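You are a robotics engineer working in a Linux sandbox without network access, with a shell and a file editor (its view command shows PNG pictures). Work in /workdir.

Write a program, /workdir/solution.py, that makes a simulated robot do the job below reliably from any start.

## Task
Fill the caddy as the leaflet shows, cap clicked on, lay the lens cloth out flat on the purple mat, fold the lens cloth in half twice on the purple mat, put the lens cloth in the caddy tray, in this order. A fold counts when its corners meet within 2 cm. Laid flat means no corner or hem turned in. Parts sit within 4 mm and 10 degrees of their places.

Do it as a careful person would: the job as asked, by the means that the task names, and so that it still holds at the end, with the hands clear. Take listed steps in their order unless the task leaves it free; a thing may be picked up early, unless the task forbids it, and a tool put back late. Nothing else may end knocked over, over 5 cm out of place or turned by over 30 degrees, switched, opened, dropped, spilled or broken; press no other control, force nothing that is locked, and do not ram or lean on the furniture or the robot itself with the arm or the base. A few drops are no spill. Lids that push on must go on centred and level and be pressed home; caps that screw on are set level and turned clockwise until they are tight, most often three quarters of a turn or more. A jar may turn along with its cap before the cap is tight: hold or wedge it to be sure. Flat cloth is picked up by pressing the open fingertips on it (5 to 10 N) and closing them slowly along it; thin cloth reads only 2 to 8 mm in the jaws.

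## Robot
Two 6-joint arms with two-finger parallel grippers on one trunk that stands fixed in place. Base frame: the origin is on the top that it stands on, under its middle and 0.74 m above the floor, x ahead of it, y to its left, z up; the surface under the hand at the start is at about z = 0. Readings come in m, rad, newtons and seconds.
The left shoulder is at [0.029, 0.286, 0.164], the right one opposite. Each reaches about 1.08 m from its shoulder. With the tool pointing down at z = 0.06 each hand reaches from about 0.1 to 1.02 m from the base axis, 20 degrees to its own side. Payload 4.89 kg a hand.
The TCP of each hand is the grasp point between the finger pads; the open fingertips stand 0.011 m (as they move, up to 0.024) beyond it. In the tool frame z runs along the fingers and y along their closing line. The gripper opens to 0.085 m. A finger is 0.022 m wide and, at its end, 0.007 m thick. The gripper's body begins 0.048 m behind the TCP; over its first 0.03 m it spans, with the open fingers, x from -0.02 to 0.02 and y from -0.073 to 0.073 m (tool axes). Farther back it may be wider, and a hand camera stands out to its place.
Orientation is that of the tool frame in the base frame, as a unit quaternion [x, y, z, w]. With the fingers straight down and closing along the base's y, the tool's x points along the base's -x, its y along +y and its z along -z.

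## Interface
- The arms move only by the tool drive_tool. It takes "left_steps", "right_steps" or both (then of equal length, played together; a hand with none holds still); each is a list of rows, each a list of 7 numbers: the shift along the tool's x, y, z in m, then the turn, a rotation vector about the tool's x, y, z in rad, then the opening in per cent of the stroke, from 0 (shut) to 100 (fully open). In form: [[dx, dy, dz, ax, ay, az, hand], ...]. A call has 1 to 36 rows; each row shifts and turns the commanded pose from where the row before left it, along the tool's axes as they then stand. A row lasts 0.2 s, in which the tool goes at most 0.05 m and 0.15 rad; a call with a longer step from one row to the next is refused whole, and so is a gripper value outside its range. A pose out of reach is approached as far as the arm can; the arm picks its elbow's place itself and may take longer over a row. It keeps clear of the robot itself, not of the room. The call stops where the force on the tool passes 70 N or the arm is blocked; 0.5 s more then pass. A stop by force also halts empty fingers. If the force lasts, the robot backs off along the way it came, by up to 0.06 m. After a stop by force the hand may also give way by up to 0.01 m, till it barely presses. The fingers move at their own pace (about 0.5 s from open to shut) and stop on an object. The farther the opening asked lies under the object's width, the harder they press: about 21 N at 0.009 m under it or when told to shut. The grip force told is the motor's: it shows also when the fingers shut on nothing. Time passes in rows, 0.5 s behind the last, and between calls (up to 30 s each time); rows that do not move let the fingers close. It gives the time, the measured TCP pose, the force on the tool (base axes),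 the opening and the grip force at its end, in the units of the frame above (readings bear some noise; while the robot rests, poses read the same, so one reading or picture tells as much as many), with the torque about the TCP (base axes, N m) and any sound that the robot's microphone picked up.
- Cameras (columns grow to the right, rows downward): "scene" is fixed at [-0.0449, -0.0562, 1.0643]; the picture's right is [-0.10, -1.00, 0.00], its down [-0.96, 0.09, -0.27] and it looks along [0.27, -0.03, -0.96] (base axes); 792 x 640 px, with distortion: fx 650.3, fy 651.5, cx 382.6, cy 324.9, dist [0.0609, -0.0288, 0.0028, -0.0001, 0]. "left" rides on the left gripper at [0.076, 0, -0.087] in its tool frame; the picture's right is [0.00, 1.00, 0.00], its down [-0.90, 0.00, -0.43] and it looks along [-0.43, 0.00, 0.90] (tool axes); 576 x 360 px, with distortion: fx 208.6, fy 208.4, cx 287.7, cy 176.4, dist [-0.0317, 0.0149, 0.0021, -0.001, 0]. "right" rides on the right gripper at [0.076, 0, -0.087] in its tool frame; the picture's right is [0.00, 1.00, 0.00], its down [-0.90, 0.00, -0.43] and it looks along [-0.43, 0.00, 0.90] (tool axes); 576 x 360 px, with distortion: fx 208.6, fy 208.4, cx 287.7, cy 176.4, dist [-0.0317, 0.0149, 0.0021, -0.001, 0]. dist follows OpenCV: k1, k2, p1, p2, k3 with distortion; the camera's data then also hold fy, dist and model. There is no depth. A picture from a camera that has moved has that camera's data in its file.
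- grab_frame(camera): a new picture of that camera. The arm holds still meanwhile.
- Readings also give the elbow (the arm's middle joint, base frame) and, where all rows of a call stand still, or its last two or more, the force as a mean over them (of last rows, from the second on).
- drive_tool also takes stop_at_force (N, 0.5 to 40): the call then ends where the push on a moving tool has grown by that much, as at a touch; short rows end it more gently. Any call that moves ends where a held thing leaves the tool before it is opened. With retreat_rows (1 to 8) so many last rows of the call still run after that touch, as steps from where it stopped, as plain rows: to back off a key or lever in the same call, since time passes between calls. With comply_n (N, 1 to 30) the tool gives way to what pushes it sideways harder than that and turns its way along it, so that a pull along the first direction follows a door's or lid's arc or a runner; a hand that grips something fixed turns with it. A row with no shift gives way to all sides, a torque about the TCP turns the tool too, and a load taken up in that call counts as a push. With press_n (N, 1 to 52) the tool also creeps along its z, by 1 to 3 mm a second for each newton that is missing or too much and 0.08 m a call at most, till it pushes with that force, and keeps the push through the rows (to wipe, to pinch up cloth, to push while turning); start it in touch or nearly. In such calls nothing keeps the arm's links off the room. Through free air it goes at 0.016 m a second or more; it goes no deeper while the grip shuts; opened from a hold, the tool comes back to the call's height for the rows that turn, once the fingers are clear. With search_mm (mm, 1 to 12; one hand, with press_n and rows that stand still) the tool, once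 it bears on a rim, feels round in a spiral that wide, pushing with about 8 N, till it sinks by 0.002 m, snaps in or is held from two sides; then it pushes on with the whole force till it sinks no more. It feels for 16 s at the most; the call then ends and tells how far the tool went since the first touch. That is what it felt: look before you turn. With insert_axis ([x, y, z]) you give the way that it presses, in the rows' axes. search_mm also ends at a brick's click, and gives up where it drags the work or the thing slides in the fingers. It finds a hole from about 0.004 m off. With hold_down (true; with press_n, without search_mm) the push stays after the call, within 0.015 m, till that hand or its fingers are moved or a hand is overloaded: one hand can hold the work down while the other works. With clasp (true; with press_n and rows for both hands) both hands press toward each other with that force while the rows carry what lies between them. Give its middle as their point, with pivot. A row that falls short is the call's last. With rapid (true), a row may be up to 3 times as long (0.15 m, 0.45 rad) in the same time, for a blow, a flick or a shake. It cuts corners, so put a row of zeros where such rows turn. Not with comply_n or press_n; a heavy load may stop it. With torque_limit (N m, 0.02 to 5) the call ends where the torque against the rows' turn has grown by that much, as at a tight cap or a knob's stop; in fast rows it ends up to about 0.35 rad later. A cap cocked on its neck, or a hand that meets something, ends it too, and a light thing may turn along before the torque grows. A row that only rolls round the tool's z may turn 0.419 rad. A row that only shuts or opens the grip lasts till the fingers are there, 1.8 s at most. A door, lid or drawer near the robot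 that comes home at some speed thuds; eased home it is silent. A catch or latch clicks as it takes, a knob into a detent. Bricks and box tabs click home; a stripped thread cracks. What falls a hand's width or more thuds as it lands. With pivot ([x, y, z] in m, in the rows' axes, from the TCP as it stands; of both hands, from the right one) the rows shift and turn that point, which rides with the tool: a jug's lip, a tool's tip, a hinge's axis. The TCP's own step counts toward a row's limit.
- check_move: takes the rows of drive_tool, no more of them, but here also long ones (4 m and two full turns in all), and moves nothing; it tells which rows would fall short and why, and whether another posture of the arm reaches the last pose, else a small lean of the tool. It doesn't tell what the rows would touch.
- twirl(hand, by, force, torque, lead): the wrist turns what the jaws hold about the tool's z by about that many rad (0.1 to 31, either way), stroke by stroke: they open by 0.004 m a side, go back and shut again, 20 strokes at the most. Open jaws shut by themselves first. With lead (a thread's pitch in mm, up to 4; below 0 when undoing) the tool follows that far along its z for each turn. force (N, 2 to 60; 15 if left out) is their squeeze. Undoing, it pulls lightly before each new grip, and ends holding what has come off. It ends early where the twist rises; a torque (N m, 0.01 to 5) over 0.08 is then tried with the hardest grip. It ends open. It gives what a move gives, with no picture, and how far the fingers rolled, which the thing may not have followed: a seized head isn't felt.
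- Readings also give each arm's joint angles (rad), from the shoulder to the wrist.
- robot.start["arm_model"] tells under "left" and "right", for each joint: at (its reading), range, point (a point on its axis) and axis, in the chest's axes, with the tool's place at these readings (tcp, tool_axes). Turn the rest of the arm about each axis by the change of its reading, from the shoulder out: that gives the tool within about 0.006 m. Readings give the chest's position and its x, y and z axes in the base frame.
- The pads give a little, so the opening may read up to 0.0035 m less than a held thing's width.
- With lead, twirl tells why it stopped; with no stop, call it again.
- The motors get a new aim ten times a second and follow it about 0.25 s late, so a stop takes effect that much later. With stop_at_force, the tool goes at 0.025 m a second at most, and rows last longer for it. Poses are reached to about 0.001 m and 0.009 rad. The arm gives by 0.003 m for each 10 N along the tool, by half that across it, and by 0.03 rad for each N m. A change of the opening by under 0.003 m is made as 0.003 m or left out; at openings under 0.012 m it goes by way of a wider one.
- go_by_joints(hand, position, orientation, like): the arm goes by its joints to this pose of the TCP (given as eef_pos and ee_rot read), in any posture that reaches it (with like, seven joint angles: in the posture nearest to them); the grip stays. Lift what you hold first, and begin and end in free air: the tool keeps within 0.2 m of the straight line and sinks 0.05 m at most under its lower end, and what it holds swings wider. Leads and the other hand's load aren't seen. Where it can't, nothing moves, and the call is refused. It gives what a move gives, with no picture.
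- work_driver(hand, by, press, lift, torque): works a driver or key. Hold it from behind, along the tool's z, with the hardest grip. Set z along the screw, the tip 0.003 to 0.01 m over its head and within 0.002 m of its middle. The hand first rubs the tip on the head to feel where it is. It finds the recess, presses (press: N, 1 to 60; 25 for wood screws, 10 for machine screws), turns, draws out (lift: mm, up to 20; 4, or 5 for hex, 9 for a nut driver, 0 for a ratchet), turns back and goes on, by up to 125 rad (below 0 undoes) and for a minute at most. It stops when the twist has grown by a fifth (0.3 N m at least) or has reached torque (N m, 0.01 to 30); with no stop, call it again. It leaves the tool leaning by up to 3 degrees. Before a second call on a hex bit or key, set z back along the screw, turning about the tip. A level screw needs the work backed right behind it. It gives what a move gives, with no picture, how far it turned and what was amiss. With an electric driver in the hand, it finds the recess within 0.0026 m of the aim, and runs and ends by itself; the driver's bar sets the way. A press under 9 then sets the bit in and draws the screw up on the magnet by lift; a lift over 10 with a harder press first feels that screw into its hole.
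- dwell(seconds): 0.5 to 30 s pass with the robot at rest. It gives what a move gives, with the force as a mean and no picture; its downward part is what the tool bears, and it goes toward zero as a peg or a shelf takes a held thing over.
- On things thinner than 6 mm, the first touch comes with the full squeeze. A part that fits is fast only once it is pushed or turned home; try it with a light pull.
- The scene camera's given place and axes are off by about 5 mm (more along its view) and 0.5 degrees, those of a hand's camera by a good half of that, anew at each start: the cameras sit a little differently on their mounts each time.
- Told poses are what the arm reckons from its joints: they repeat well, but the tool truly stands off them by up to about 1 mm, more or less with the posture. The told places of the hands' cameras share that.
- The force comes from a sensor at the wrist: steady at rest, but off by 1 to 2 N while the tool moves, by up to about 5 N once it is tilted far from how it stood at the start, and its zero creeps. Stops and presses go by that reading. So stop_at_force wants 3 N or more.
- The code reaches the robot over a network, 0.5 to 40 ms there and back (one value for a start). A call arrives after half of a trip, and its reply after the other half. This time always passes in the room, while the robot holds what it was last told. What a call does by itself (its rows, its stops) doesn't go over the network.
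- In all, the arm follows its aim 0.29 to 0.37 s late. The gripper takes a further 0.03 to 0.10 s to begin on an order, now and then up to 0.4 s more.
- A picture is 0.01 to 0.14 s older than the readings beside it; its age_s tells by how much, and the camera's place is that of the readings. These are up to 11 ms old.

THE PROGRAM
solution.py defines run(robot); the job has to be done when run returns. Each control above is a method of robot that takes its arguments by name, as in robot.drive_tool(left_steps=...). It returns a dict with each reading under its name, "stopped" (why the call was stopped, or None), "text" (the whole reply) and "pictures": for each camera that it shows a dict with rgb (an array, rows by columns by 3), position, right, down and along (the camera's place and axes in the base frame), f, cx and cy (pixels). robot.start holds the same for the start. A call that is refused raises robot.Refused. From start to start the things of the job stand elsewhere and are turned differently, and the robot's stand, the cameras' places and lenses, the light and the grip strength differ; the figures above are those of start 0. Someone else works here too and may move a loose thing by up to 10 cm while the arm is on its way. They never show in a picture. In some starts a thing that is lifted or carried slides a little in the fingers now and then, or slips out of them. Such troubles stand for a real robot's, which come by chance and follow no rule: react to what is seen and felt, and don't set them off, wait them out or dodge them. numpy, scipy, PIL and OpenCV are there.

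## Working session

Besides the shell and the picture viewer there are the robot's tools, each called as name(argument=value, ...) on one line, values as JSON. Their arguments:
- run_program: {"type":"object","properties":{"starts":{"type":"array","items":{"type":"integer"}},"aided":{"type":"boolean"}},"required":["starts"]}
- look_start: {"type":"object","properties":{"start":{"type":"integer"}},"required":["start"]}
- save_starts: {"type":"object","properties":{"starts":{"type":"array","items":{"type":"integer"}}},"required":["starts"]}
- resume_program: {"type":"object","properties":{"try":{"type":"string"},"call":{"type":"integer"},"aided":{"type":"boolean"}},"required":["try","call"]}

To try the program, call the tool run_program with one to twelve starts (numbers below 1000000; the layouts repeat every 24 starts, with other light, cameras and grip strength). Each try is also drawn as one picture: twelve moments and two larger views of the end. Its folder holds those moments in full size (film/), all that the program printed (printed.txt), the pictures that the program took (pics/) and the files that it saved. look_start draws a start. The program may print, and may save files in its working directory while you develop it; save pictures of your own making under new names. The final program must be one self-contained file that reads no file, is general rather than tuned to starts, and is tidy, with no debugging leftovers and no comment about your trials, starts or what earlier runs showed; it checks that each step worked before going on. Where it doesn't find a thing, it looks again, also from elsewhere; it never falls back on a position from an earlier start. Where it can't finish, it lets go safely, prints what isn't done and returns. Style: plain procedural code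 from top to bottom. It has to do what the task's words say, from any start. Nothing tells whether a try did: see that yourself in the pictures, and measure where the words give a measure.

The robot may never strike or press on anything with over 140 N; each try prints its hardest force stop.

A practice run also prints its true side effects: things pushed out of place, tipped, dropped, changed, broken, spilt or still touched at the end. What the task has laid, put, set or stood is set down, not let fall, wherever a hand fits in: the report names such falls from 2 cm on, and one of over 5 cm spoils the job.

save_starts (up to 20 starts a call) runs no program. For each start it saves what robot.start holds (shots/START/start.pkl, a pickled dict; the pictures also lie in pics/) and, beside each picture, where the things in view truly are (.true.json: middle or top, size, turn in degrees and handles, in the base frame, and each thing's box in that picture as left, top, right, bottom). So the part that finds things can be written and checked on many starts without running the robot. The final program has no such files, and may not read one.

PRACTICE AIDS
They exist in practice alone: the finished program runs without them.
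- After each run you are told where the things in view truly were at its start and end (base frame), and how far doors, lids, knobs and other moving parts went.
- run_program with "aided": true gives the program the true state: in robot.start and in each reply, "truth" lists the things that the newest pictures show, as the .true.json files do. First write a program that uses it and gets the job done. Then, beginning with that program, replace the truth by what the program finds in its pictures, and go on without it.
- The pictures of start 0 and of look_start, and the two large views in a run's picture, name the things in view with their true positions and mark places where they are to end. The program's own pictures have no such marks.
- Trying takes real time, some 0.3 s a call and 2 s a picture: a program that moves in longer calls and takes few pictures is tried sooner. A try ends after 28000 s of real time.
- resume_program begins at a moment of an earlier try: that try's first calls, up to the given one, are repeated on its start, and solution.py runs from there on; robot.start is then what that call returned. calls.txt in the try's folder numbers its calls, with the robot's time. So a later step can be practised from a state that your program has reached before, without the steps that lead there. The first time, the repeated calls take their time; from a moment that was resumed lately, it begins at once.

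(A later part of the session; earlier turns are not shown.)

```bash
cd /workdir && ls && wc -l src/*.py && cat src/cloth.py
```

```text
__pycache__
build.sh
crop.py
dev.py
lint.py
mont.py
multi.sh
pics
plan.py
runs
seq.py
shots
solution.py
src
start0
view
   52 src/cam.py
  354 src/cloth.py
   63 src/dbg.py
  100 src/exp.py
  144 src/find.py
  157 src/fold.py
   46 src/head.py
  242 src/motion.py
  252 src/parts.py
  146 src/room.py
  111 src/see.py
 1667 total
# ---------------------------------------------------------------- seeing the cloth

SIDE_SEEN = 0.266       # between neighbouring corners of the flat cloth's outline, which rounds them a little
DIAGONAL_SEEN = 0.376
FLAT_AREA = 0.0725
STEP = 0.002            # spacing of the points of an outline


def cloth_outline(pic, z=0.004):
    """The cloth's outline in plan, anticlockwise and evenly spaced, or None."""
    grid = plan_grid(on_mat(-0.08, 0.0), (0.42, 0.5), 0.001)
    mask = largest(from_above(pic, cv2.GaussianBlur(yellow(pic), (0, 0), 0.7), grid, z) > 0.5)
    if mask.sum() < 2000:
        return None
    line = ndimage.gaussian_filter1d(outline_of(mask, grid), 1.5, axis=0, mode="wrap")
    line = line if area_of(line) > 0 else line[::-1]
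    run = np.append(0, np.cumsum(np.linalg.norm(np.diff(line, axis=0, append=line[:1]), axis=1)))
    even = np.arange(0, run[-1], STEP)
    return np.stack([np.interp(even, run[:-1], line[:, k], period=run[-1]) for k in (0, 1)], -1)


def area_of(line):
    following = np.roll(line, -1, 0)
    return float(np.sum(line[:, 0] * following[:, 1] - line[:, 1] * following[:, 0]) / 2)


def tips_of(line):
    """The outline's convex corners: their indices and inner angles."""
    back, ahead = (np.roll(line, k * 15, 0) - np.roll(line, k * 3, 0) for k in (1, -1))
    angle = (np.arctan2(back[:, 1], back[:, 0]) - np.arctan2(ahead[:, 1], ahead[:, 0])) % (2 * np.pi)
    a, b = np.roll(line, 10, 0) - line, np.roll(line, -10, 0) - line
    sharp = (np.arctan2(a[:, 1], a[:, 0]) - np.arctan2(b[:, 1], b[:, 0])) % (2 * np.pi)
    peaks = np.flatnonzero((sharp == ndimage.minimum_filter1d(sharp, 21, mode="wrap")) & (sharp < 2.6))
    return {i: angle[i] for i in peaks}


def corners_of(line):
    """The corners of a box-like outline: near right, far right, far left, near left."""
    turn = wrap(4 * np.radians(cv2.minAreaRect(line.astype(np.float32))[2])) / 4
    return np.array([line[np.argmax(line @ way(turn + k))] for k in np.radians([-135, -45, 45, 135])])


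def inside(line, points):
    contour = line.astype(np.float32)
    return np.array([cv2.pointPolygonTest(contour, (float(x), float(y)), False) > 0 for x, y in points])


def over_mat(points, margin=0.0):
    own = placed(np.array([0, 0, -S["mat"][2]]), np.asarray(points) - S["mat"][:2])
    return np.all(np.abs(own) < S["mat"][3:5] / 2 - margin, axis=-1)


def stand_by(hand):
    return pose([*on_mat(0.08, 0.38 * SIDE[hand]), 0.3], -1.57 if hand == "left" else 0.0)


def raised(hand, z):
    return at_height(here(hand), max(z, here(hand)[2]))


def view_cloth():
    """With both hands off it, the cloth's outline as seen from above the mat."""
    drive({"left": [raised("left", 0.16), stand_by("left")],
           "right": [raised("right", 0.16), pose([*on_mat(-0.01, 0.0), 0.36], 0.0)]}, grip=STROKE)
    line = cloth_outline(look("right"))
    debug_view(line)
    return line


def find_heap():
    """The cloth's outline from close above it, wherever on the table it lies."""
    park("left")
    for dx, dy, z, heading in ((-0.1, 0.17, 0.25, 2.3), (0.0, 0.0, 0.36, 0.0), (0.1, 0.25, 0.36, 0.0), (0.1, -0.25, 0.36, 0.0)):
        travel("right", pose([*on_mat(dx, dy), z], heading), 0.2, grip=STROKE)
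        line = cloth_outline(look("right"), 0.012)
        if line is None:
            continue
        for heading in (2.6, 1.6, 0.0):
            above = pose([*(line.mean(0) + [0.06, -0.01] if heading else line.mean(0) + [0.03, 0.0]), 0.2], heading)
            if not shortfall({"right": route_to("right", above, 0.2)}):
                travel("right", above, 0.2)
                closer = cloth_outline(look("right"), 0.012)
                return line if closer is None else closer
        return line
    raise Trouble("the lens cloth was not found")


# ---------------------------------------------------------------- holding the cloth

TOUCH = 0.026           # height of the TCP when the shut fingertips touch the mat
PINCH = 0.04            # opening from which the fingers gather a ridge of cloth


def has_cloth(hand):
    return width(hand) > 0.0008


def has_room(q, opening):
    """Whether the hand at this pose clears the parts, its camera over the mat where it would be low."""
    camera = q[:2] - 0.1 * way(q[3])
    return hand_clearance(q, opening) > 0.006 and over_mat(camera, -0.05)


def approach(goals):
    return {h: [raised(h, 0.14), at_height(q, 0.14), q] for h, q in goals.items()}


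def come_over(goals, opening):
    drive({h: route[:2] for h, route in approach(goals).items()}, grip=opening)


def press_down(hands, newtons=6):
    """Let the fingertips sink till they bear on what is under them."""
    for _ in range(3):
        still(hands, {h: [S["grip"][h]] * 4 for h in hands}, press_n=newtons)
        if all(force(h)[2] > newtons / 2 for h in hands):
            return


def pinch(goals, opening=PINCH, tries=3):
    """Press the open fingertips on the cloth and shut them; a hand that stays empty tries again, wider."""
    for _ in range(tries):
        hands = list(goals)
        drive({h: [at_height(q, q[2] + 0.03), at_height(q, q[2] + 0.004)] for h, q in goals.items()}, grip=opening)
        press_down(hands)
        still(hands, [0.0] * 2, press_n=6)
        drive({h: [shifted(h, [0, 0, 0.02])] for h in hands}, hold=1)
        say("pinch")
        goals = {h: q for h, q in goals.items() if not has_cloth(h)}
        if not goals:
            return True
        opening += 0.008
    return False


def release(hands):
    """Open the fingers and rise."""
    still(hands, [0.03] * 2)
    drive({h: [shifted(h, [0, 0, 0.008])] for h in hands})
    drive({h: [shifted(h, [0, 0, 0.03]), at_height(here(h), 0.14)] for h in hands}, grip=0.04)


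def move_pair(*stands, **options):
    """Lead both hands through the stands; if the cloth leaves one of them, they still go on to the last."""
    reply = drive({h: [stand[h] for stand in stands] for h in HANDS}, **options)
    if "left the tool" in (reply["stopped"] or "") and "stop_at_force" not in options:
        reply = drive({h: [stands[-1][h]] for h in HANDS}, **options)
    return reply


def play(tracks, openings, **options):
    """Lead the hands through their poses, one to a row, while the fingers follow the openings."""
    S["grip"].update({h: openings[-1] for h in tracks})
    return note(S["robot"].drive_tool(**{h + "_steps": rows_between(h, t, openings) for h, t in tracks.items()}, **options))


def on_fingertip(point, heading, inward, lean, opening, offset):
    """The pose, fingers leaning inward, that has this point at the fingertips, offset inward from their middle."""
    q = pose(point, heading, lean * inward)
    q[:3] -= offset * np.append(np.cos(lean) * inward, np.sin(lean)) + (0.024 - 1.5 * opening ** 2) * axes_of(q)[:, 2]
    return q


def on_outer_finger(point, heading, inward, lean, opening):
    return on_fingertip(point, heading, inward, lean, opening, -opening / 2 - 0.007)


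def good_footing(line, xy, heading, opening):
    """Whether both fingertips come down on the cloth, and on one level: the mat's edge is a step."""
    marks = [placed(np.array([*xy, heading]), [[s, side * (opening / 2 + t)] for s in (-0.009, -0.003, 0.003, 0.009) for t in (0.0, 0.005)])
             for side in (-1, 1)]
    return (all(inside(line, mark).mean() >= 0.6 for mark in marks)
            and all(len({over_mat(mark, margin).any() for mark in marks}) == 1 for margin in (-0.003, 0.003)))


def beside_tip(line, tip, sense):
    """A pinch on the edge that leaves this tip in the given sense, as near to the tip as there is footing."""
    for run in range(14, 40, 2):
        a, b = (line[(tip + sense * k) % len(line)] for k in (run - 11, run + 13))
        inward = sense * across(unit(b - a))
        for depth in (0.007, 0.012):
            spot = (a + b) / 2 + depth * inward
            if good_footing(line, spot, angle_of(inward), PINCH):
                return pose([*spot, TOUCH], angle_of(-inward))
    return None


def flipped(q, half_turns):
    return q + np.array([0, 0, 0, np.pi * half_turns, 0, 0])


def missed_before(xy):
    return sum(dist(xy, spot) < 0.015 for spot in S["missed"])


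# ---------------------------------------------------------------- laying the cloth flat

def draw_out():
    """Pinch the heap beside one of its tips, let it hang, and draw it out as a tail over the mat."""
    for _ in range(3):
        line = find_heap()
        pinches = [(angle, beside_tip(line, tip, sense)) for tip, angle in tips_of(line).items() for sense in (1, -1)]
        options = [(angle - 8 * q[0] + 3 * missed_before(q[:2]), flipped(q, k)) for angle, q in pinches if q is not None for k in (0, 1)]
        for _, q in sorted(options, key=lambda option: option[0]):
            if (abs(roll_of("right", q)) < ROLL_RANGE - 0.1 and hand_clearance(q, PINCH) > 0.006
                    and not shortfall({"right": route_to("right", q, 0.14)})):
                travel("right", at_height(q, 0.14), grip=PINCH)
                if pinch({"right": q}, tries=2):
                    go("right", at_height(here("right"), 0.44))
                    go("right", pose([*on_mat(0.0, 0.24), 0.44], 0.0), hold=2)
                    go("right", pose([*on_mat(-0.03, -0.13), TOUCH + 0.008], 0.0), step=0.035)
                    release(["right"])
                    travel("left", stand_by("left"), 0.3)
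                    S["trail"], S["missed"] = np.array([0.0, 1.0]), []
                    return
                S["missed"].append(q[:2])
                release(["right"])
                break
    raise Trouble("the lens cloth could not be picked up")


def edge_options(line):
    """Pairs of the outline's tips, best first: the more they look like the ends of one hem, the better."""
    tips, options = tips_of(line), []
    for i, first in tips.items():
        for j, second in tips.items():
            length = dist(line[i], line[j])
            arc = np.roll(line, -i, 0)[:(j - i) % len(line) + 1]
            if not 0.17 < length < 0.31 or len(arc) * STEP > 1.6 * length:
                continue
            bulge = np.abs((arc - line[i]) @ across(unit(line[i] - line[j]))).max()
            behind = sorted((line @ S["trail"]).max() - line[[i, j]] @ S["trail"])
            options.append((abs(SIDE_SEEN - length) / 0.02 + bulge / 0.012 + (abs(first - 1.57) + abs(second - 1.57)) / 0.5
                            + behind[0] / 0.015 + behind[1] / 0.15, i, j))
    return sorted(options)


def plan_spread(line):
    """Pinches for both hands at the ends of an edge, and the sense in which to lay the cloth; or None."""
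    plans = []
    for cost, i, j in edge_options(line)[:6]:
        ends = [beside_tip(line, i, 1), beside_tip(line, j, -1)]
        if any(q is None for q in ends) or dist(ends[0][:2], ends[1][:2]) < 0.14:
            continue
        for order, sense in ((ends, -1), (ends[::-1], 1)):
            turn = wrap(angle_of(order[0][:2] - order[1][:2]) - np.pi / 2)
            for flips in ((0, 0), (0, 1), (1, 0), (1, 1)):
                goals = {h: flipped(q, k) for h, q, k in zip(HANDS, order, flips)}
                laid = {h: pose([*on_mat(0.12 * sense, 0.02 + 0.11 * SIDE[h]), TOUCH], q[3] - turn) for h, q in goals.items()}
                roll = max(max(abs(roll_of(h, q) - t * turn) for t in (0, 1)) for h, q in goals.items())
                if abs(turn) < 1.9 and roll < ROLL_RANGE - 0.15 and all(hand_clearance(q, PINCH) > 0.006 for q in [*goals.values(), *laid.values()]):
                    plans.append((cost + 0.3 * abs(turn) + 0.3 * sum(flips) + 3 * sum(missed_before(q[:2]) for q in ends)
                                  + sum(not has_room(q, PINCH) for q in [*goals.values(), *laid.values()]), goals, sense))
    for cost, goals, sense in sorted(plans, key=lambda plan: plan[0])[:16]:
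        if not shortfall(approach(goals)):
            log("plan %.1f" % cost, sense)
            return goals, sense
    return None


def spread(goals, sense):
    """Lift the cloth by the ends of an edge, draw it taut, and lay it down trailing over the mat."""
    come_over(goals, PINCH)
    if not pinch(goals):
        S["missed"] += [q[:2] for h, q in goals.items() if not has_cloth(h)]
        drive({h: [shifted(h, [0, 0, -0.015])] for h in HANDS})
        return release(HANDS)
    a, b = here("left")[:2], here("right")[:2]
    span, turn = dist(a, b), wrap(angle_of(a - b) - np.pi / 2)
    headings = {h: here(h)[3] - turn for h in HANDS}

    def stand(middle, z, span, turn=S["mat"][2]):
        return {h: pose([*(middle + SIDE[h] * span / 2 * way(np.pi / 2 + turn)), z], headings[h] + turn) for h in HANDS}

    start, over = on_mat(-0.16 * sense, 0.02), ((a + b) / 2 + on_mat(0.0, 0.02)) / 2
    move_pair(stand(over, 0.2, span, turn * 0.8), stand((over + start) / 2, 0.33, span - 0.005, turn * 0.4),
              stand(start, 0.33, span - 0.01), hold=2)
    say("taut", move_pair(stand(start, 0.33, 0.4), step=0.004, stop_at_force=3.0))
    span = dist(here("left")[:2], here("right")[:2]) - 0.007 if all(has_cloth(h) for h in HANDS) else 0.2
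    y = max(0.015, span / 2 - 0.11)
    move_pair(stand(start, 0.33, span))
    lay_variant(stand, start, span, sense, y)
    S["trail"], S["missed"] = np.array([-sense, 0.0]), []


def draw_along(plans, opening, newtons):
    """Press the fingertips on the cloth and draw them along it, by the handiest of these plans; False if none is possible.

    A plan gives each hand's pose and shift."""
    def cost(plan):
        (left, _), (right, _) = plan["left"], plan["right"]
        return (right[1] - left[1] + 0.02 * (abs(roll_of("left", left)) + abs(roll_of("right", right)))
                + (not has_room(left, opening)) + (not has_room(right, opening)))

    for plan in sorted(plans, key=cost):
        goals = {h: q for h, (q, _) in plan.items()}
        if cost(plan) < 0.8 and not shortfall(approach(goals)):
            come_over(goals, opening)
            move_pair({h: at_height(q, q[2] + 0.004) for h, q in goals.items()})
            press_down(HANDS, newtons)
            move_pair({h: shifted(h, [*shift, 0.0]) for h, (_, shift) in plan.items()}, step=0.004, press_n=newtons)
            move_pair({h: shifted(h, [0, 0, 0.008]) for h in HANDS}, {h: shifted(h, [0, 0, 0.05]) for h in HANDS})
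            say("drawn")
            return True
    return False


def lacks_of(c):
    """By how much each pair of corners lies closer together than on the flat cloth."""
    return {(i, j): (DIAGONAL_SEEN if j == i + 2 else SIDE_SEEN) - dist(c[i], c[j]) for i in range(4) for j in range(i + 1, 4)}


def stretch(line):
    """Draw apart, each under one fingertip, the two corners that lie most too close together."""
    c = corners_of(line)
    lacks = lacks_of(c)
    for pair in sorted(lacks, key=lacks.get, reverse=True)[:2]:
        u = unit(c[pair[1]] - c[pair[0]])
        ends = [(c[k] + 0.016 * unit(c.mean(0) - c[k]), inward) for k, inward in zip(pair, (u, -u))]
        plans = [{h: (on_outer_finger(at(spot, 0.004), angle_of(inward) + turn, inward, 0.12, PINCH), inward)
                  for h, (spot, inward), turn in zip(HANDS, order, turns)}
                 for order in (ends, ends[::-1]) for turns in product((-np.pi / 2, np.pi / 2), repeat=2)]
        home = (on_mat(-0.005, 0.015) - c.mean(0)) * (not over_mat(c, 0.005).all())
        if draw_along([{h: (q, home - (0.6 * max(lacks[pair], 0.0) + 0.005) * inward) for h, (q, inward) in plan.items()} for plan in plans],
                      PINCH, S["variant_n"]):
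            return True
    return False


def lies_flat(line):
    c = corners_of(line)
    return area_of(line) > 0.98 * FLAT_AREA and max(lacks_of(c).values()) < 0.008 and over_mat(c).all()


def lay_flat():
    """Spread and stretch the cloth till its outline is the whole square; gives that outline."""
    stretches, idle = 0, 0
    for _ in range(40):
        line = view_cloth()
        if line is None or over_mat(line).mean() < 0.5 or idle > 2:
            draw_out()
            idle = 0
        elif lies_flat(line):
            return line
        elif (stretches < 5 and area_of(line) > 0.84 * FLAT_AREA and max(lacks_of(corners_of(line)).values()) < 0.045
              and stretch(line)):
            stretches += 1
        elif plan := plan_spread(line):
            spread(*plan)
            stretches, idle = 0, idle + 1 if S["missed"] else 0
        else:
            draw_out()
        debug_time()
    raise Trouble("the lens cloth could not be laid flat")
```

```bash
cd /workdir && cat src/fold.py src/exp.py src/dbg.py build.sh
```

```text
# ---------------------------------------------------------------- folding

HALF = 0.137            # width of the cloth folded evenly, as it is seen from its open edge
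STRIP = 0.012           # the lower layer is left this much longer, so that it can be pinched


def crossing(line, a, b):
    """Where the straight line from a to b meets the outline at its two ends."""
    u = unit(b - a)
    s = (line[np.abs((line - a) @ across(u)) < 0.015] - a) @ u
    return [a + u * np.median(s[half]) for half in (s < np.mean(s), s >= np.mean(s))]


def view_edge(spot, inward):
    """A slanting picture of the cloth's edge at this spot, from outside."""
    drive({"left": [raised("left", 0.16), stand_by("left")], "right": [raised("right", 0.16)] * 2}, grip=STROKE)
    travel("right", pose([*(spot + 0.045 * inward), 0.1], angle_of(inward), 0.3 * inward), 0.14)
    return look("right")


def hem_inset(pic, spot, inward):
    """How far inside the edge at this spot an upper layer's hem casts its line of shadow, or None."""
    depths, run = np.arange(-0.012, 0.06, 0.0005), np.arange(-0.024, 0.025, 0.002)
    r, g, _ = channels(pic, 0.5)
    mask, darkest, inset = yellow(pic), 0.08, None
    for slope in np.arange(-0.2, 0.21, 0.05):
        grid = spot + (depths[:, None, None] + slope * run[:, None]) * inward + run[:, None] * across(inward)
        light = np.log(from_above(pic, r + g, grid, 0.004) + 1).mean(1)
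        cloth = from_above(pic, mask, grid, 0.004).mean(1) > 0.5
        shadow = (ndimage.grey_closing(light, 11) - light) * (np.cumsum(cloth) > 4)
        if shadow.max() > darkest:
            darkest, inset = shadow.max(), depths[shadow.argmax()] - depths[cloth.argmax()]
    return inset


def carry_and_lay(crease, drag):
    """Lift the cloth by its fold line, and lay it down trailing so that the line ends at that place."""
    held = {h: here(h) for h in HANDS}
    a, b = (q[:2] for q in held.values())
    turn = wrap(2 * (angle_of(across(drag)) - angle_of(a - b))) / 2
    spin = np.array([0, 0, turn])

    def stand(back, z):
        return {h: pose([*(crease - back * drag + placed(spin, q[:2] - (a + b) / 2)), z], q[3] + turn, placed(spin, q[4:]))
                for h, q in held.items()}

    move_pair({h: at_height(q, 0.17) for h, q in held.items()}, stand(0.17, 0.17), step=0.02, hold=2)
    say("hang")
    move_pair(stand(0.17, 0.15), stand(0.02, 0.05), stand(0.0, TOUCH + 0.005), step=0.015)
    say("laid")
    release(HANDS)


def fold_on(goals, opening, crease, drag):
    """Pinch both ends of a fold line and fold the cloth on it; tells whether both hands got hold."""
    come_over(goals, opening)
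    if not pinch(goals, opening, 2):
        drive({h: [shifted(h, [0, 0, -0.015])] for h in HANDS})
        release(HANDS)
        return False
    snap("left", "held"); snap("right", "held"); say("held")
    carry_and_lay(crease, drag)
    return True


def first_fold(line):
    """Fold the flat cloth on the line between the middles of its side hems, the crease toward the robot."""
    c = corners_of(line)
    ends = dict(zip(("right", "left"), crossing(line, (c[0] + c[1]) / 2, (c[2] + c[3]) / 2)))
    u = unit(ends["left"] - ends["right"])
    goals = {h: pose([*(ends[h] - SIDE[h] * 0.011 * u), TOUCH], angle_of(-u)) for h in HANDS}
    return fold_on(goals, 0.036, on_mat(-0.075, 0.02), way(S["mat"][2] + np.pi))


def set_strip():
    """Slide the upper layer till an even strip of the lower one shows at the open edge; gives the outline, or None."""
    inward = way(S["mat"][2] + np.pi)
    edge = on_mat(0.055, 0.02)
    for _ in range(6):
        pic = view_edge(edge, inward)
        line = cloth_outline(pic)
        if line is None:
            return None
        c = corners_of(line)
        if not (0.25 < dist(c[1], c[2]) < 0.3 and 0.033 < area_of(line) < 0.046):
            return None
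        edge, inward = (c[1] + c[2]) / 2, across(unit(c[2] - c[1]))
        sections = [crossing(line, spot, spot + inward) for spot in (edge + side * 0.075 * across(inward) for side in (1, -1))]
        strips = [hem_inset(pic, hem, inward) or min(0.0, 2 * (HALF - dist(hem, crease))) for hem, crease in sections]
        log("strips", np.round(1000 * np.array(strips), 1), "widths", [round(1000 * dist(*s), 1) for s in sections]); say("strip")
        if -0.002 < np.mean(strips) - STRIP < 0.003 and abs(strips[0] - strips[1]) < 0.005:
            return line
        pulls = np.clip(1.25 * (STRIP - np.array(strips)), -0.025, 0.025)
        spots = [crease - 0.04 * inward if np.mean(pulls) > 0 else hem + (strip + 0.025) * inward
                 for (hem, crease), strip in zip(sections, strips)]
        plan = {h: (pose([*spot, TOUCH + 0.002], angle_of(-inward)), pull * inward) for h, spot, pull in zip(("right", "left"), spots, pulls)}
        if not draw_along([plan], 0.03, 3):
            return None
    return None


def leaning_on(spot, inward, lean):
    """The pose, camera outward and fingers leaning inward, at which the fingertips' outer ends touch the spot."""
    reach = 0.011 * np.cos(lean) - 0.023 * np.sin(lean)
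    return pose([*(spot + reach * inward), TOUCH + 0.002], angle_of(inward), lean * inward)


def second_fold(line):
    """Fold the doubled cloth across, held by its crease and by the lower layer's strip; the new crease toward the caddy."""
    c = corners_of(line)
    middle, inward = (c[1] + c[2]) / 2, across(unit(c[2] - c[1]))
    hem, crease = crossing(line, middle, middle + inward)
    lean, out = debug_variant()
    goals = {"left": leaning_on(hem - out * inward, inward, lean), "right": leaning_on(crease - 0.01 * inward, -inward, 0.2)}
    travel("right", at_height(goals["right"], 0.14), 0.14)
    return fold_on(goals, 0.036, on_mat(-0.02, -0.06), way(S["mat"][2] - np.pi / 2))


# ---------------------------------------------------------------- into the tray

def grip_crease(hand, edge, inward, heading):
    """Hold the folded cloth down with one finger and sweep its crease up against that one with the other."""
    def stand(z, opening):
        lean = min(0.3, np.arcsin(0.005 / (opening + 0.007)))
        return on_fingertip(at(edge + 0.024 * inward, z), heading, inward, lean, opening, opening / 2)

    travel(hand, stand(0.011, 0.036), 0.14, grip=0.036)
    press_down([hand], 4)
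    z = here(hand)[2] - stand(0.0, 0.036)[2]
    openings = [0.036, 0.032, 0.028, 0.024, 0.02, 0.016, 0.012, 0.012]
    play({hand: [stand(z, opening) for opening in openings[1:]]}, openings[:-1])
    go(hand, stand(z, 0.006), grip=0.0, hold=1)
    go(hand, shifted(hand, [0, 0, 0.02]), hold=1)
    say("gripped")
    return has_cloth(hand)


def into_tray(line):
    """Draw the folded cloth by its last crease over the caddy's rim and into the tray."""
    c = corners_of(line)
    edge, far = crossing(line, (c[0] + c[1]) / 2, (c[2] + c[3]) / 2)
    inward = unit(far - edge)
    tray, along = placed(S["caddy"], TRAY), way(S["caddy"][2] + np.pi / 2)
    for hand, flip in (("right", 0), ("right", 1), ("left", 1), ("left", 0)):
        heading, final = angle_of(-across(inward)) + np.pi * flip, S["caddy"][2] + np.pi * flip
        route = [pose([*(edge - 0.02 * inward), 0.06], heading), pose([*(tray + 0.11 * along), 0.075], final),
                 pose([*(tray - 0.05 * along), 0.065], final), pose([*(tray - 0.058 * along), TOUCH + 0.008], final)]
        park(OTHER[hand])
        if not shortfall({hand: route_to(hand, route[0], 0.14) + route[1:]}):
            break
    else:
        raise Trouble("the caddy tray is out of reach")
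    if grip_crease(hand, edge, inward, heading):
        snap(hand, "grip")
        go(hand, *route, step=0.012)
        say("in tray")
    release([hand])
RNG = np.random.default_rng(0)
VARS = [("a", 0.03, 0.0, 0.0), ("b", 0.02, 0.012, 0.0), ("c", 0.03, 0.018, 0.015)]
MODES = [("p2", 2, 0.0), ("p5", 5, 0.0), ("d1", 0, 0.001), ("d25", 0, 0.0025)]
CONFS = [("two", 0.0, 0.0), ("one", 0.15, 0.0), ("edge", 0.0, 0.25), ("point", 0.15, 0.25)]


def lay_variant(stand, start, span, sense, y):
    name, closer, apart, forward = VARS[S["variant"]]
    end = on_mat(0.11 * sense, y)
    move_pair(stand(start, 0.28, span), stand(on_mat(0.06 * sense, y), 0.075, span), stand(end, 0.055, span), step=0.025)
    move_pair(stand(end, 0.047, span), stand(end, TOUCH + 0.003, span - closer), step=0.008)
    say("laid")
    press_down(HANDS, 3)
    openings = [0.012] * 2 + list(np.arange(0.016, 0.057, 0.004))
    tracks = {}
    for h in HANDS:
        q, inward = here(h), -SIDE[h] * way(S["mat"][2] + np.pi / 2)
        out = [0.012, 0.013] + list(np.linspace(0.018, 0.062, len(openings) - 2))
        tracks[h] = [on_outer_finger(at(q[:2] - o * inward, q[2] - 0.024), q[3], inward, 0.0, w) for o, w in zip(out, openings)]
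        if apart:
            tracks[h] += [tracks[h][-1] + np.array([*(t * (forward * sense * way(S["mat"][2]) - apart * inward)), 0, 0, 0, 0]) for t in (0.25, 0.5, 0.75, 1)]
    openings += [openings[-1]] * 4 * bool(apart)
    play(tracks, [openings[0]] + openings[:-1], press_n=6)
    say("stroked")
    move_pair({h: shifted(h, [0, 0, 0.008]) for h in HANDS}, {h: shifted(h, [0, 0, 0.05]) for h in HANDS})


def drag(line, sense):
    c, turn = corners_of(line), S["mat"][2]
    ahead, left = sense * way(turn), way(turn + np.pi / 2)
    lead = dict(zip(("right", "left"), c[[1, 2]] if sense > 0 else c[[0, 3]]))
    mode, newtons, depth = MODES[RNG.integers(4)]
    step = (0.004, 0.01)[RNG.integers(2)]
    goals, shifts, names = {}, {}, {}
    for h in HANDS:
        names[h], tilt, lean = CONFS[RNG.integers(4)]
        outward = SIDE[h] * left
        spot = lead[h] - 0.018 * ahead - (0.02 if lean else 0.014) * outward
        q = on_outer_finger(at(spot, 0.004), turn - np.pi / 2, -ahead, tilt, 0.03)
        if lean:
            q[4:] += lean * outward
            q[:2] += outward * (0.011 * np.cos(lean) - 0.023 * np.sin(lean)); q[2] += 0.002
        goals[h] = q
        shifts[h] = on_mat(sense * 0.153, 0.015 + SIDE[h] * 0.139) - lead[h]
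    if shortfall(approach(goals)) or max(np.linalg.norm(s) for s in shifts.values()) > 0.11:
        return False
    come_over(goals, 0.03)
    move_pair({h: at_height(q, q[2] + 0.003) for h, q in goals.items()})
    press_down(HANDS, newtons or 3)
    K0 = np.array(T("lens cloth")["own_corners"])[:, :2]; p0 = {h: here(h) for h in HANDS}; f0 = {h: force(h)[2] for h in HANDS}
    if newtons:
        move_pair({h: shifted(h, [*shifts[h], 0.0]) for h in HANDS}, step=step, press_n=newtons)
    else:
        move_pair({h: shifted(h, [0, 0, -depth]) for h in HANDS}, {h: shifted(h, [*shifts[h], -depth]) for h in HANDS}, step=step)
    p1 = {h: here(h) for h in HANDS}; f1 = {h: force(h) for h in HANDS}
    K1 = np.array(T("lens cloth")["own_corners"])[:, :2]
    move_pair({h: shifted(h, [0, 0, 0.008]) for h in HANDS}, {h: shifted(h, [0, 0, 0.05]) for h in HANDS})
    K2 = np.array(T("lens cloth")["own_corners"])[:, :2]
    for h in HANDS:
        k = np.argmin(np.linalg.norm(K0 - lead[h], axis=1)); u = unit(shifts[h])
        log("DRAG", mode, names[h], step, h, sense, "hand %.1f cloth %.1f after %.1f f0 %.1f fn %.1f ft %.1f dz %.1f off %.1f area %.3f" % (
            1000 * (p1[h] - p0[h])[:2] @ u, 1000 * (K1 - K0)[k] @ u, 1000 * (K2 - K0)[k] @ u, f0[h], f1[h][2], -f1[h][:2] @ u, 1000 * (p1[h] - p0[h])[2], 1000 * dist(K0[k], lead[h]), area_of(line) / FLAT_AREA))
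    say("drawn")
    S["trail"] = -ahead
    return True


def run(robot):
    global RNG
    begin(_Robot(robot))
    S["missed"] = []
    try:
        find_mat()
        RNG = np.random.default_rng(int(1e7 * abs(S["mat"][2])))
        S["parts"] = {n: seat_of(n) for n in ("bottle", "tube")}; S["cloth_log"] = True
        S["variant"] = RNG.integers(3)
        draw_out()
        line = view_cloth()
        while S["last"]["time_s"] < 470:
            plan = plan_spread(line) if line is not None and over_mat(line).mean() > 0.5 else None
            if plan is None:
                draw_out(); line = view_cloth(); continue
            log("VARIANT", VARS[S["variant"]][0], area_of(line) > 0.75 * FLAT_AREA)
            spread(*plan)
            line = view_cloth()
            if line is None or area_of(line) < 0.8 * FLAT_AREA: continue
            sense = plan[1]
            for k in range(4):
                if S["last"]["time_s"] > 500 or not drag(line, sense): break
                line = view_cloth(); sense = -sense
                if area_of(line) < 0.8 * FLAT_AREA: break
            if area_of(line) > 0.96 * FLAT_AREA and max(lacks_of(corners_of(line)).values()) < 0.013:
                c = corners_of(line)
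                S["tag"] = "far"; view_edge((c[1] + c[2]) / 2, way(S["mat"][2] + np.pi))
                S["tag"] = "near"; view_edge((c[0] + c[3]) / 2, way(S["mat"][2]))
                go("right", pose([*S["mat"][:2], 0.16], 0.0))
            S["variant"] = (S["variant"] + 1) % len(VARS)
    except Trouble as e:
        log("TROUBLE", e); print("TROUBLE", e)
    say("end")
import time as _time, pickle as _pickle
_T0 = _time.time()
_N = {'brush': 'dust brush', 'tube': 'swab tube', 'bottle': 'mist bottle', 'cap': 'mist bottle cap'}
_TR = {}
def log(*a):
    with open("log.txt", "a") as f: print(*a, file=f)
def T(name):
    return _TR.get(_N.get(name, name))
def keep(p, cam, tag, truth=None):
    S["n"] = S.get("n", 0) + 1
    _pickle.dump(({**p, "gain": S["gain"].get(cam, np.ones(3, np.float32)), "mount": S["mount"].get(cam)}, truth, {k: v for k, v in S["last"].items() if k not in ("pictures", "truth", "text", "arm_model")}), open("v%03d_%s_%s.pkl" % (S["n"], cam, tag or ""), "wb"))
def snap(cam, tag=None):
    S["tag"] = tag
    return look(cam) if cam != "scene" else S["robot"].grab_frame(camera=cam)["pictures"][cam]
class _Robot:
    def __init__(self, robot):
        self.r = robot; self.start = robot.start; self.Refused = robot.Refused; self.calls = 0
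        for t in robot.start.get("truth", []): _TR[t["name"]] = t
    def __getattr__(self, name):
        def call(**k):
            r = getattr(self.r, name)(**k); self.calls += 1
            for t in r.get("truth", []): _TR[t["name"]] = t
            if name == "grab_frame":
                p = r["pictures"][k["camera"]]
                if k["camera"] not in S["gain"] and k["camera"] != "scene": S["gain"][k["camera"]] = grey_gain(p)
                keep(p, k["camera"], S.pop("tag", None) or __import__("sys")._getframe(3).f_code.co_name, r.get("truth"))
            elif name == "check_move":
                if "fall short" in r["text"]: log("  check:", r["text"][:150].replace("\n", " "))
            else:
                snd = [l for l in r["text"].split("\n") if "sound" in l.lower() or "heard" in l.lower()]
                if snd or (r.get("stopped") and "stop_at_force" not in k): log("  #%d t=%.0f STOP" % (self.calls, r["time_s"]), str(r.get("stopped"))[:160], snd)
            return r
        return call
def restore():
    S.update(_pickle.loads(__import__("base64").b64decode(_STATE))); S["robot"].calls = _CALL0
def say(tag, r=None):
    _pickle.dump({k: v for k, v in S.items() if k not in ("robot", "last", "views", "n", "cloth", "grip")}, open("state_%d.pkl" % S["robot"].calls, "wb"))
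    c = T("lens cloth") if S.get("cloth_log") else None
    f = lambda v: " ".join("%.0f" % (1000 * x) for x in v)
    log("[%s] #%d t=%.0f/%.0f" % (tag, S["robot"].calls, S["last"]["time_s"], _time.time() - _T0), " | ".join("%s %s h%.1f w%.1f" % (h[0], f(here(h)[:3]), here(h)[3], 1000 * width(h)) for h in HANDS if abs(here(h)[1]) < 0.85), ((r or {}).get("stopped") or "")[:70],
        ("C " + ", ".join(f(k) for k in c["own_corners"]) + " open %.2f top %.0f" % (c["lies_open"], 1000 * c["top_z"])) if c else "")
def debug_part(name, old, place):
    t = T(name)
    if t is None or place is None: return log("part", name, old, place)
    h = [k for k in HANDS if abs(here(k)[1]) < 0.85][0]
    u = way(here(h)[3]); e = place[:2] - t["centre"][:2]
    log("part", name, "survey err", np.round(1000 * (old[:2] - t["centre"][:2]), 1), "close err along %.1f across %.1f" % (1000 * e @ u, 1000 * e @ across(u)), "yaw %.1f" % (np.degrees(place[2]) - t["yaw"]) if name == "brush" else "")


class _Enough(Exception): pass
def debug_view(line):
    say("view")
    if line is not None:
        c = corners_of(line); log("   area %.3f" % (area_of(line) / FLAT_AREA), "lacks", [int(round(1000 * v)) for v in lacks_of(c).values()])
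def debug_time():
    if S["last"]["time_s"] > S.get("limit", 1e9): raise _Enough()
def debug_variant():
    V = [(0.3, 0.002), (0.3, -0.002), (0.45, 0.0)]
    S["variant"] = (S.get("variant", int(1e4 * abs(S["mat"][2]) * 7)) + 1) % len(V); log("VARIANT", V[S["variant"]])
    return V[S["variant"]]
def spread_of():
    c = np.array(T("lens cloth")["own_corners"])[:, :2]
    return 1000 * max(dist(a, b) for a in c for b in c)
#!/bin/bash
cd /workdir/src; for f in motion cam see room find parts cloth fold dbg exp; do [ -f $f.py ] && { cat $f.py; echo; }; done > ../solution.py; cd ..
if [ -n "$1" ]; then python3 - "$1" "$2" >> solution.py <<'P'
import sys,glob,base64,re
fs=sorted(glob.glob(sys.argv[1]+'/state_*.pkl'),key=lambda f:int(re.findall(r'state_(\d+)',f)[0]))
f=[f for f in fs if int(re.findall(r'state_(\d+)',f)[0])<=int(sys.argv[2])][-1]
print('_STATE = %r'%base64.b64encode(open(f,'rb').read()).decode()); print('_CALL0 = %s'%sys.argv[2])
P
fi
python3 -m py_compile solution.py
```

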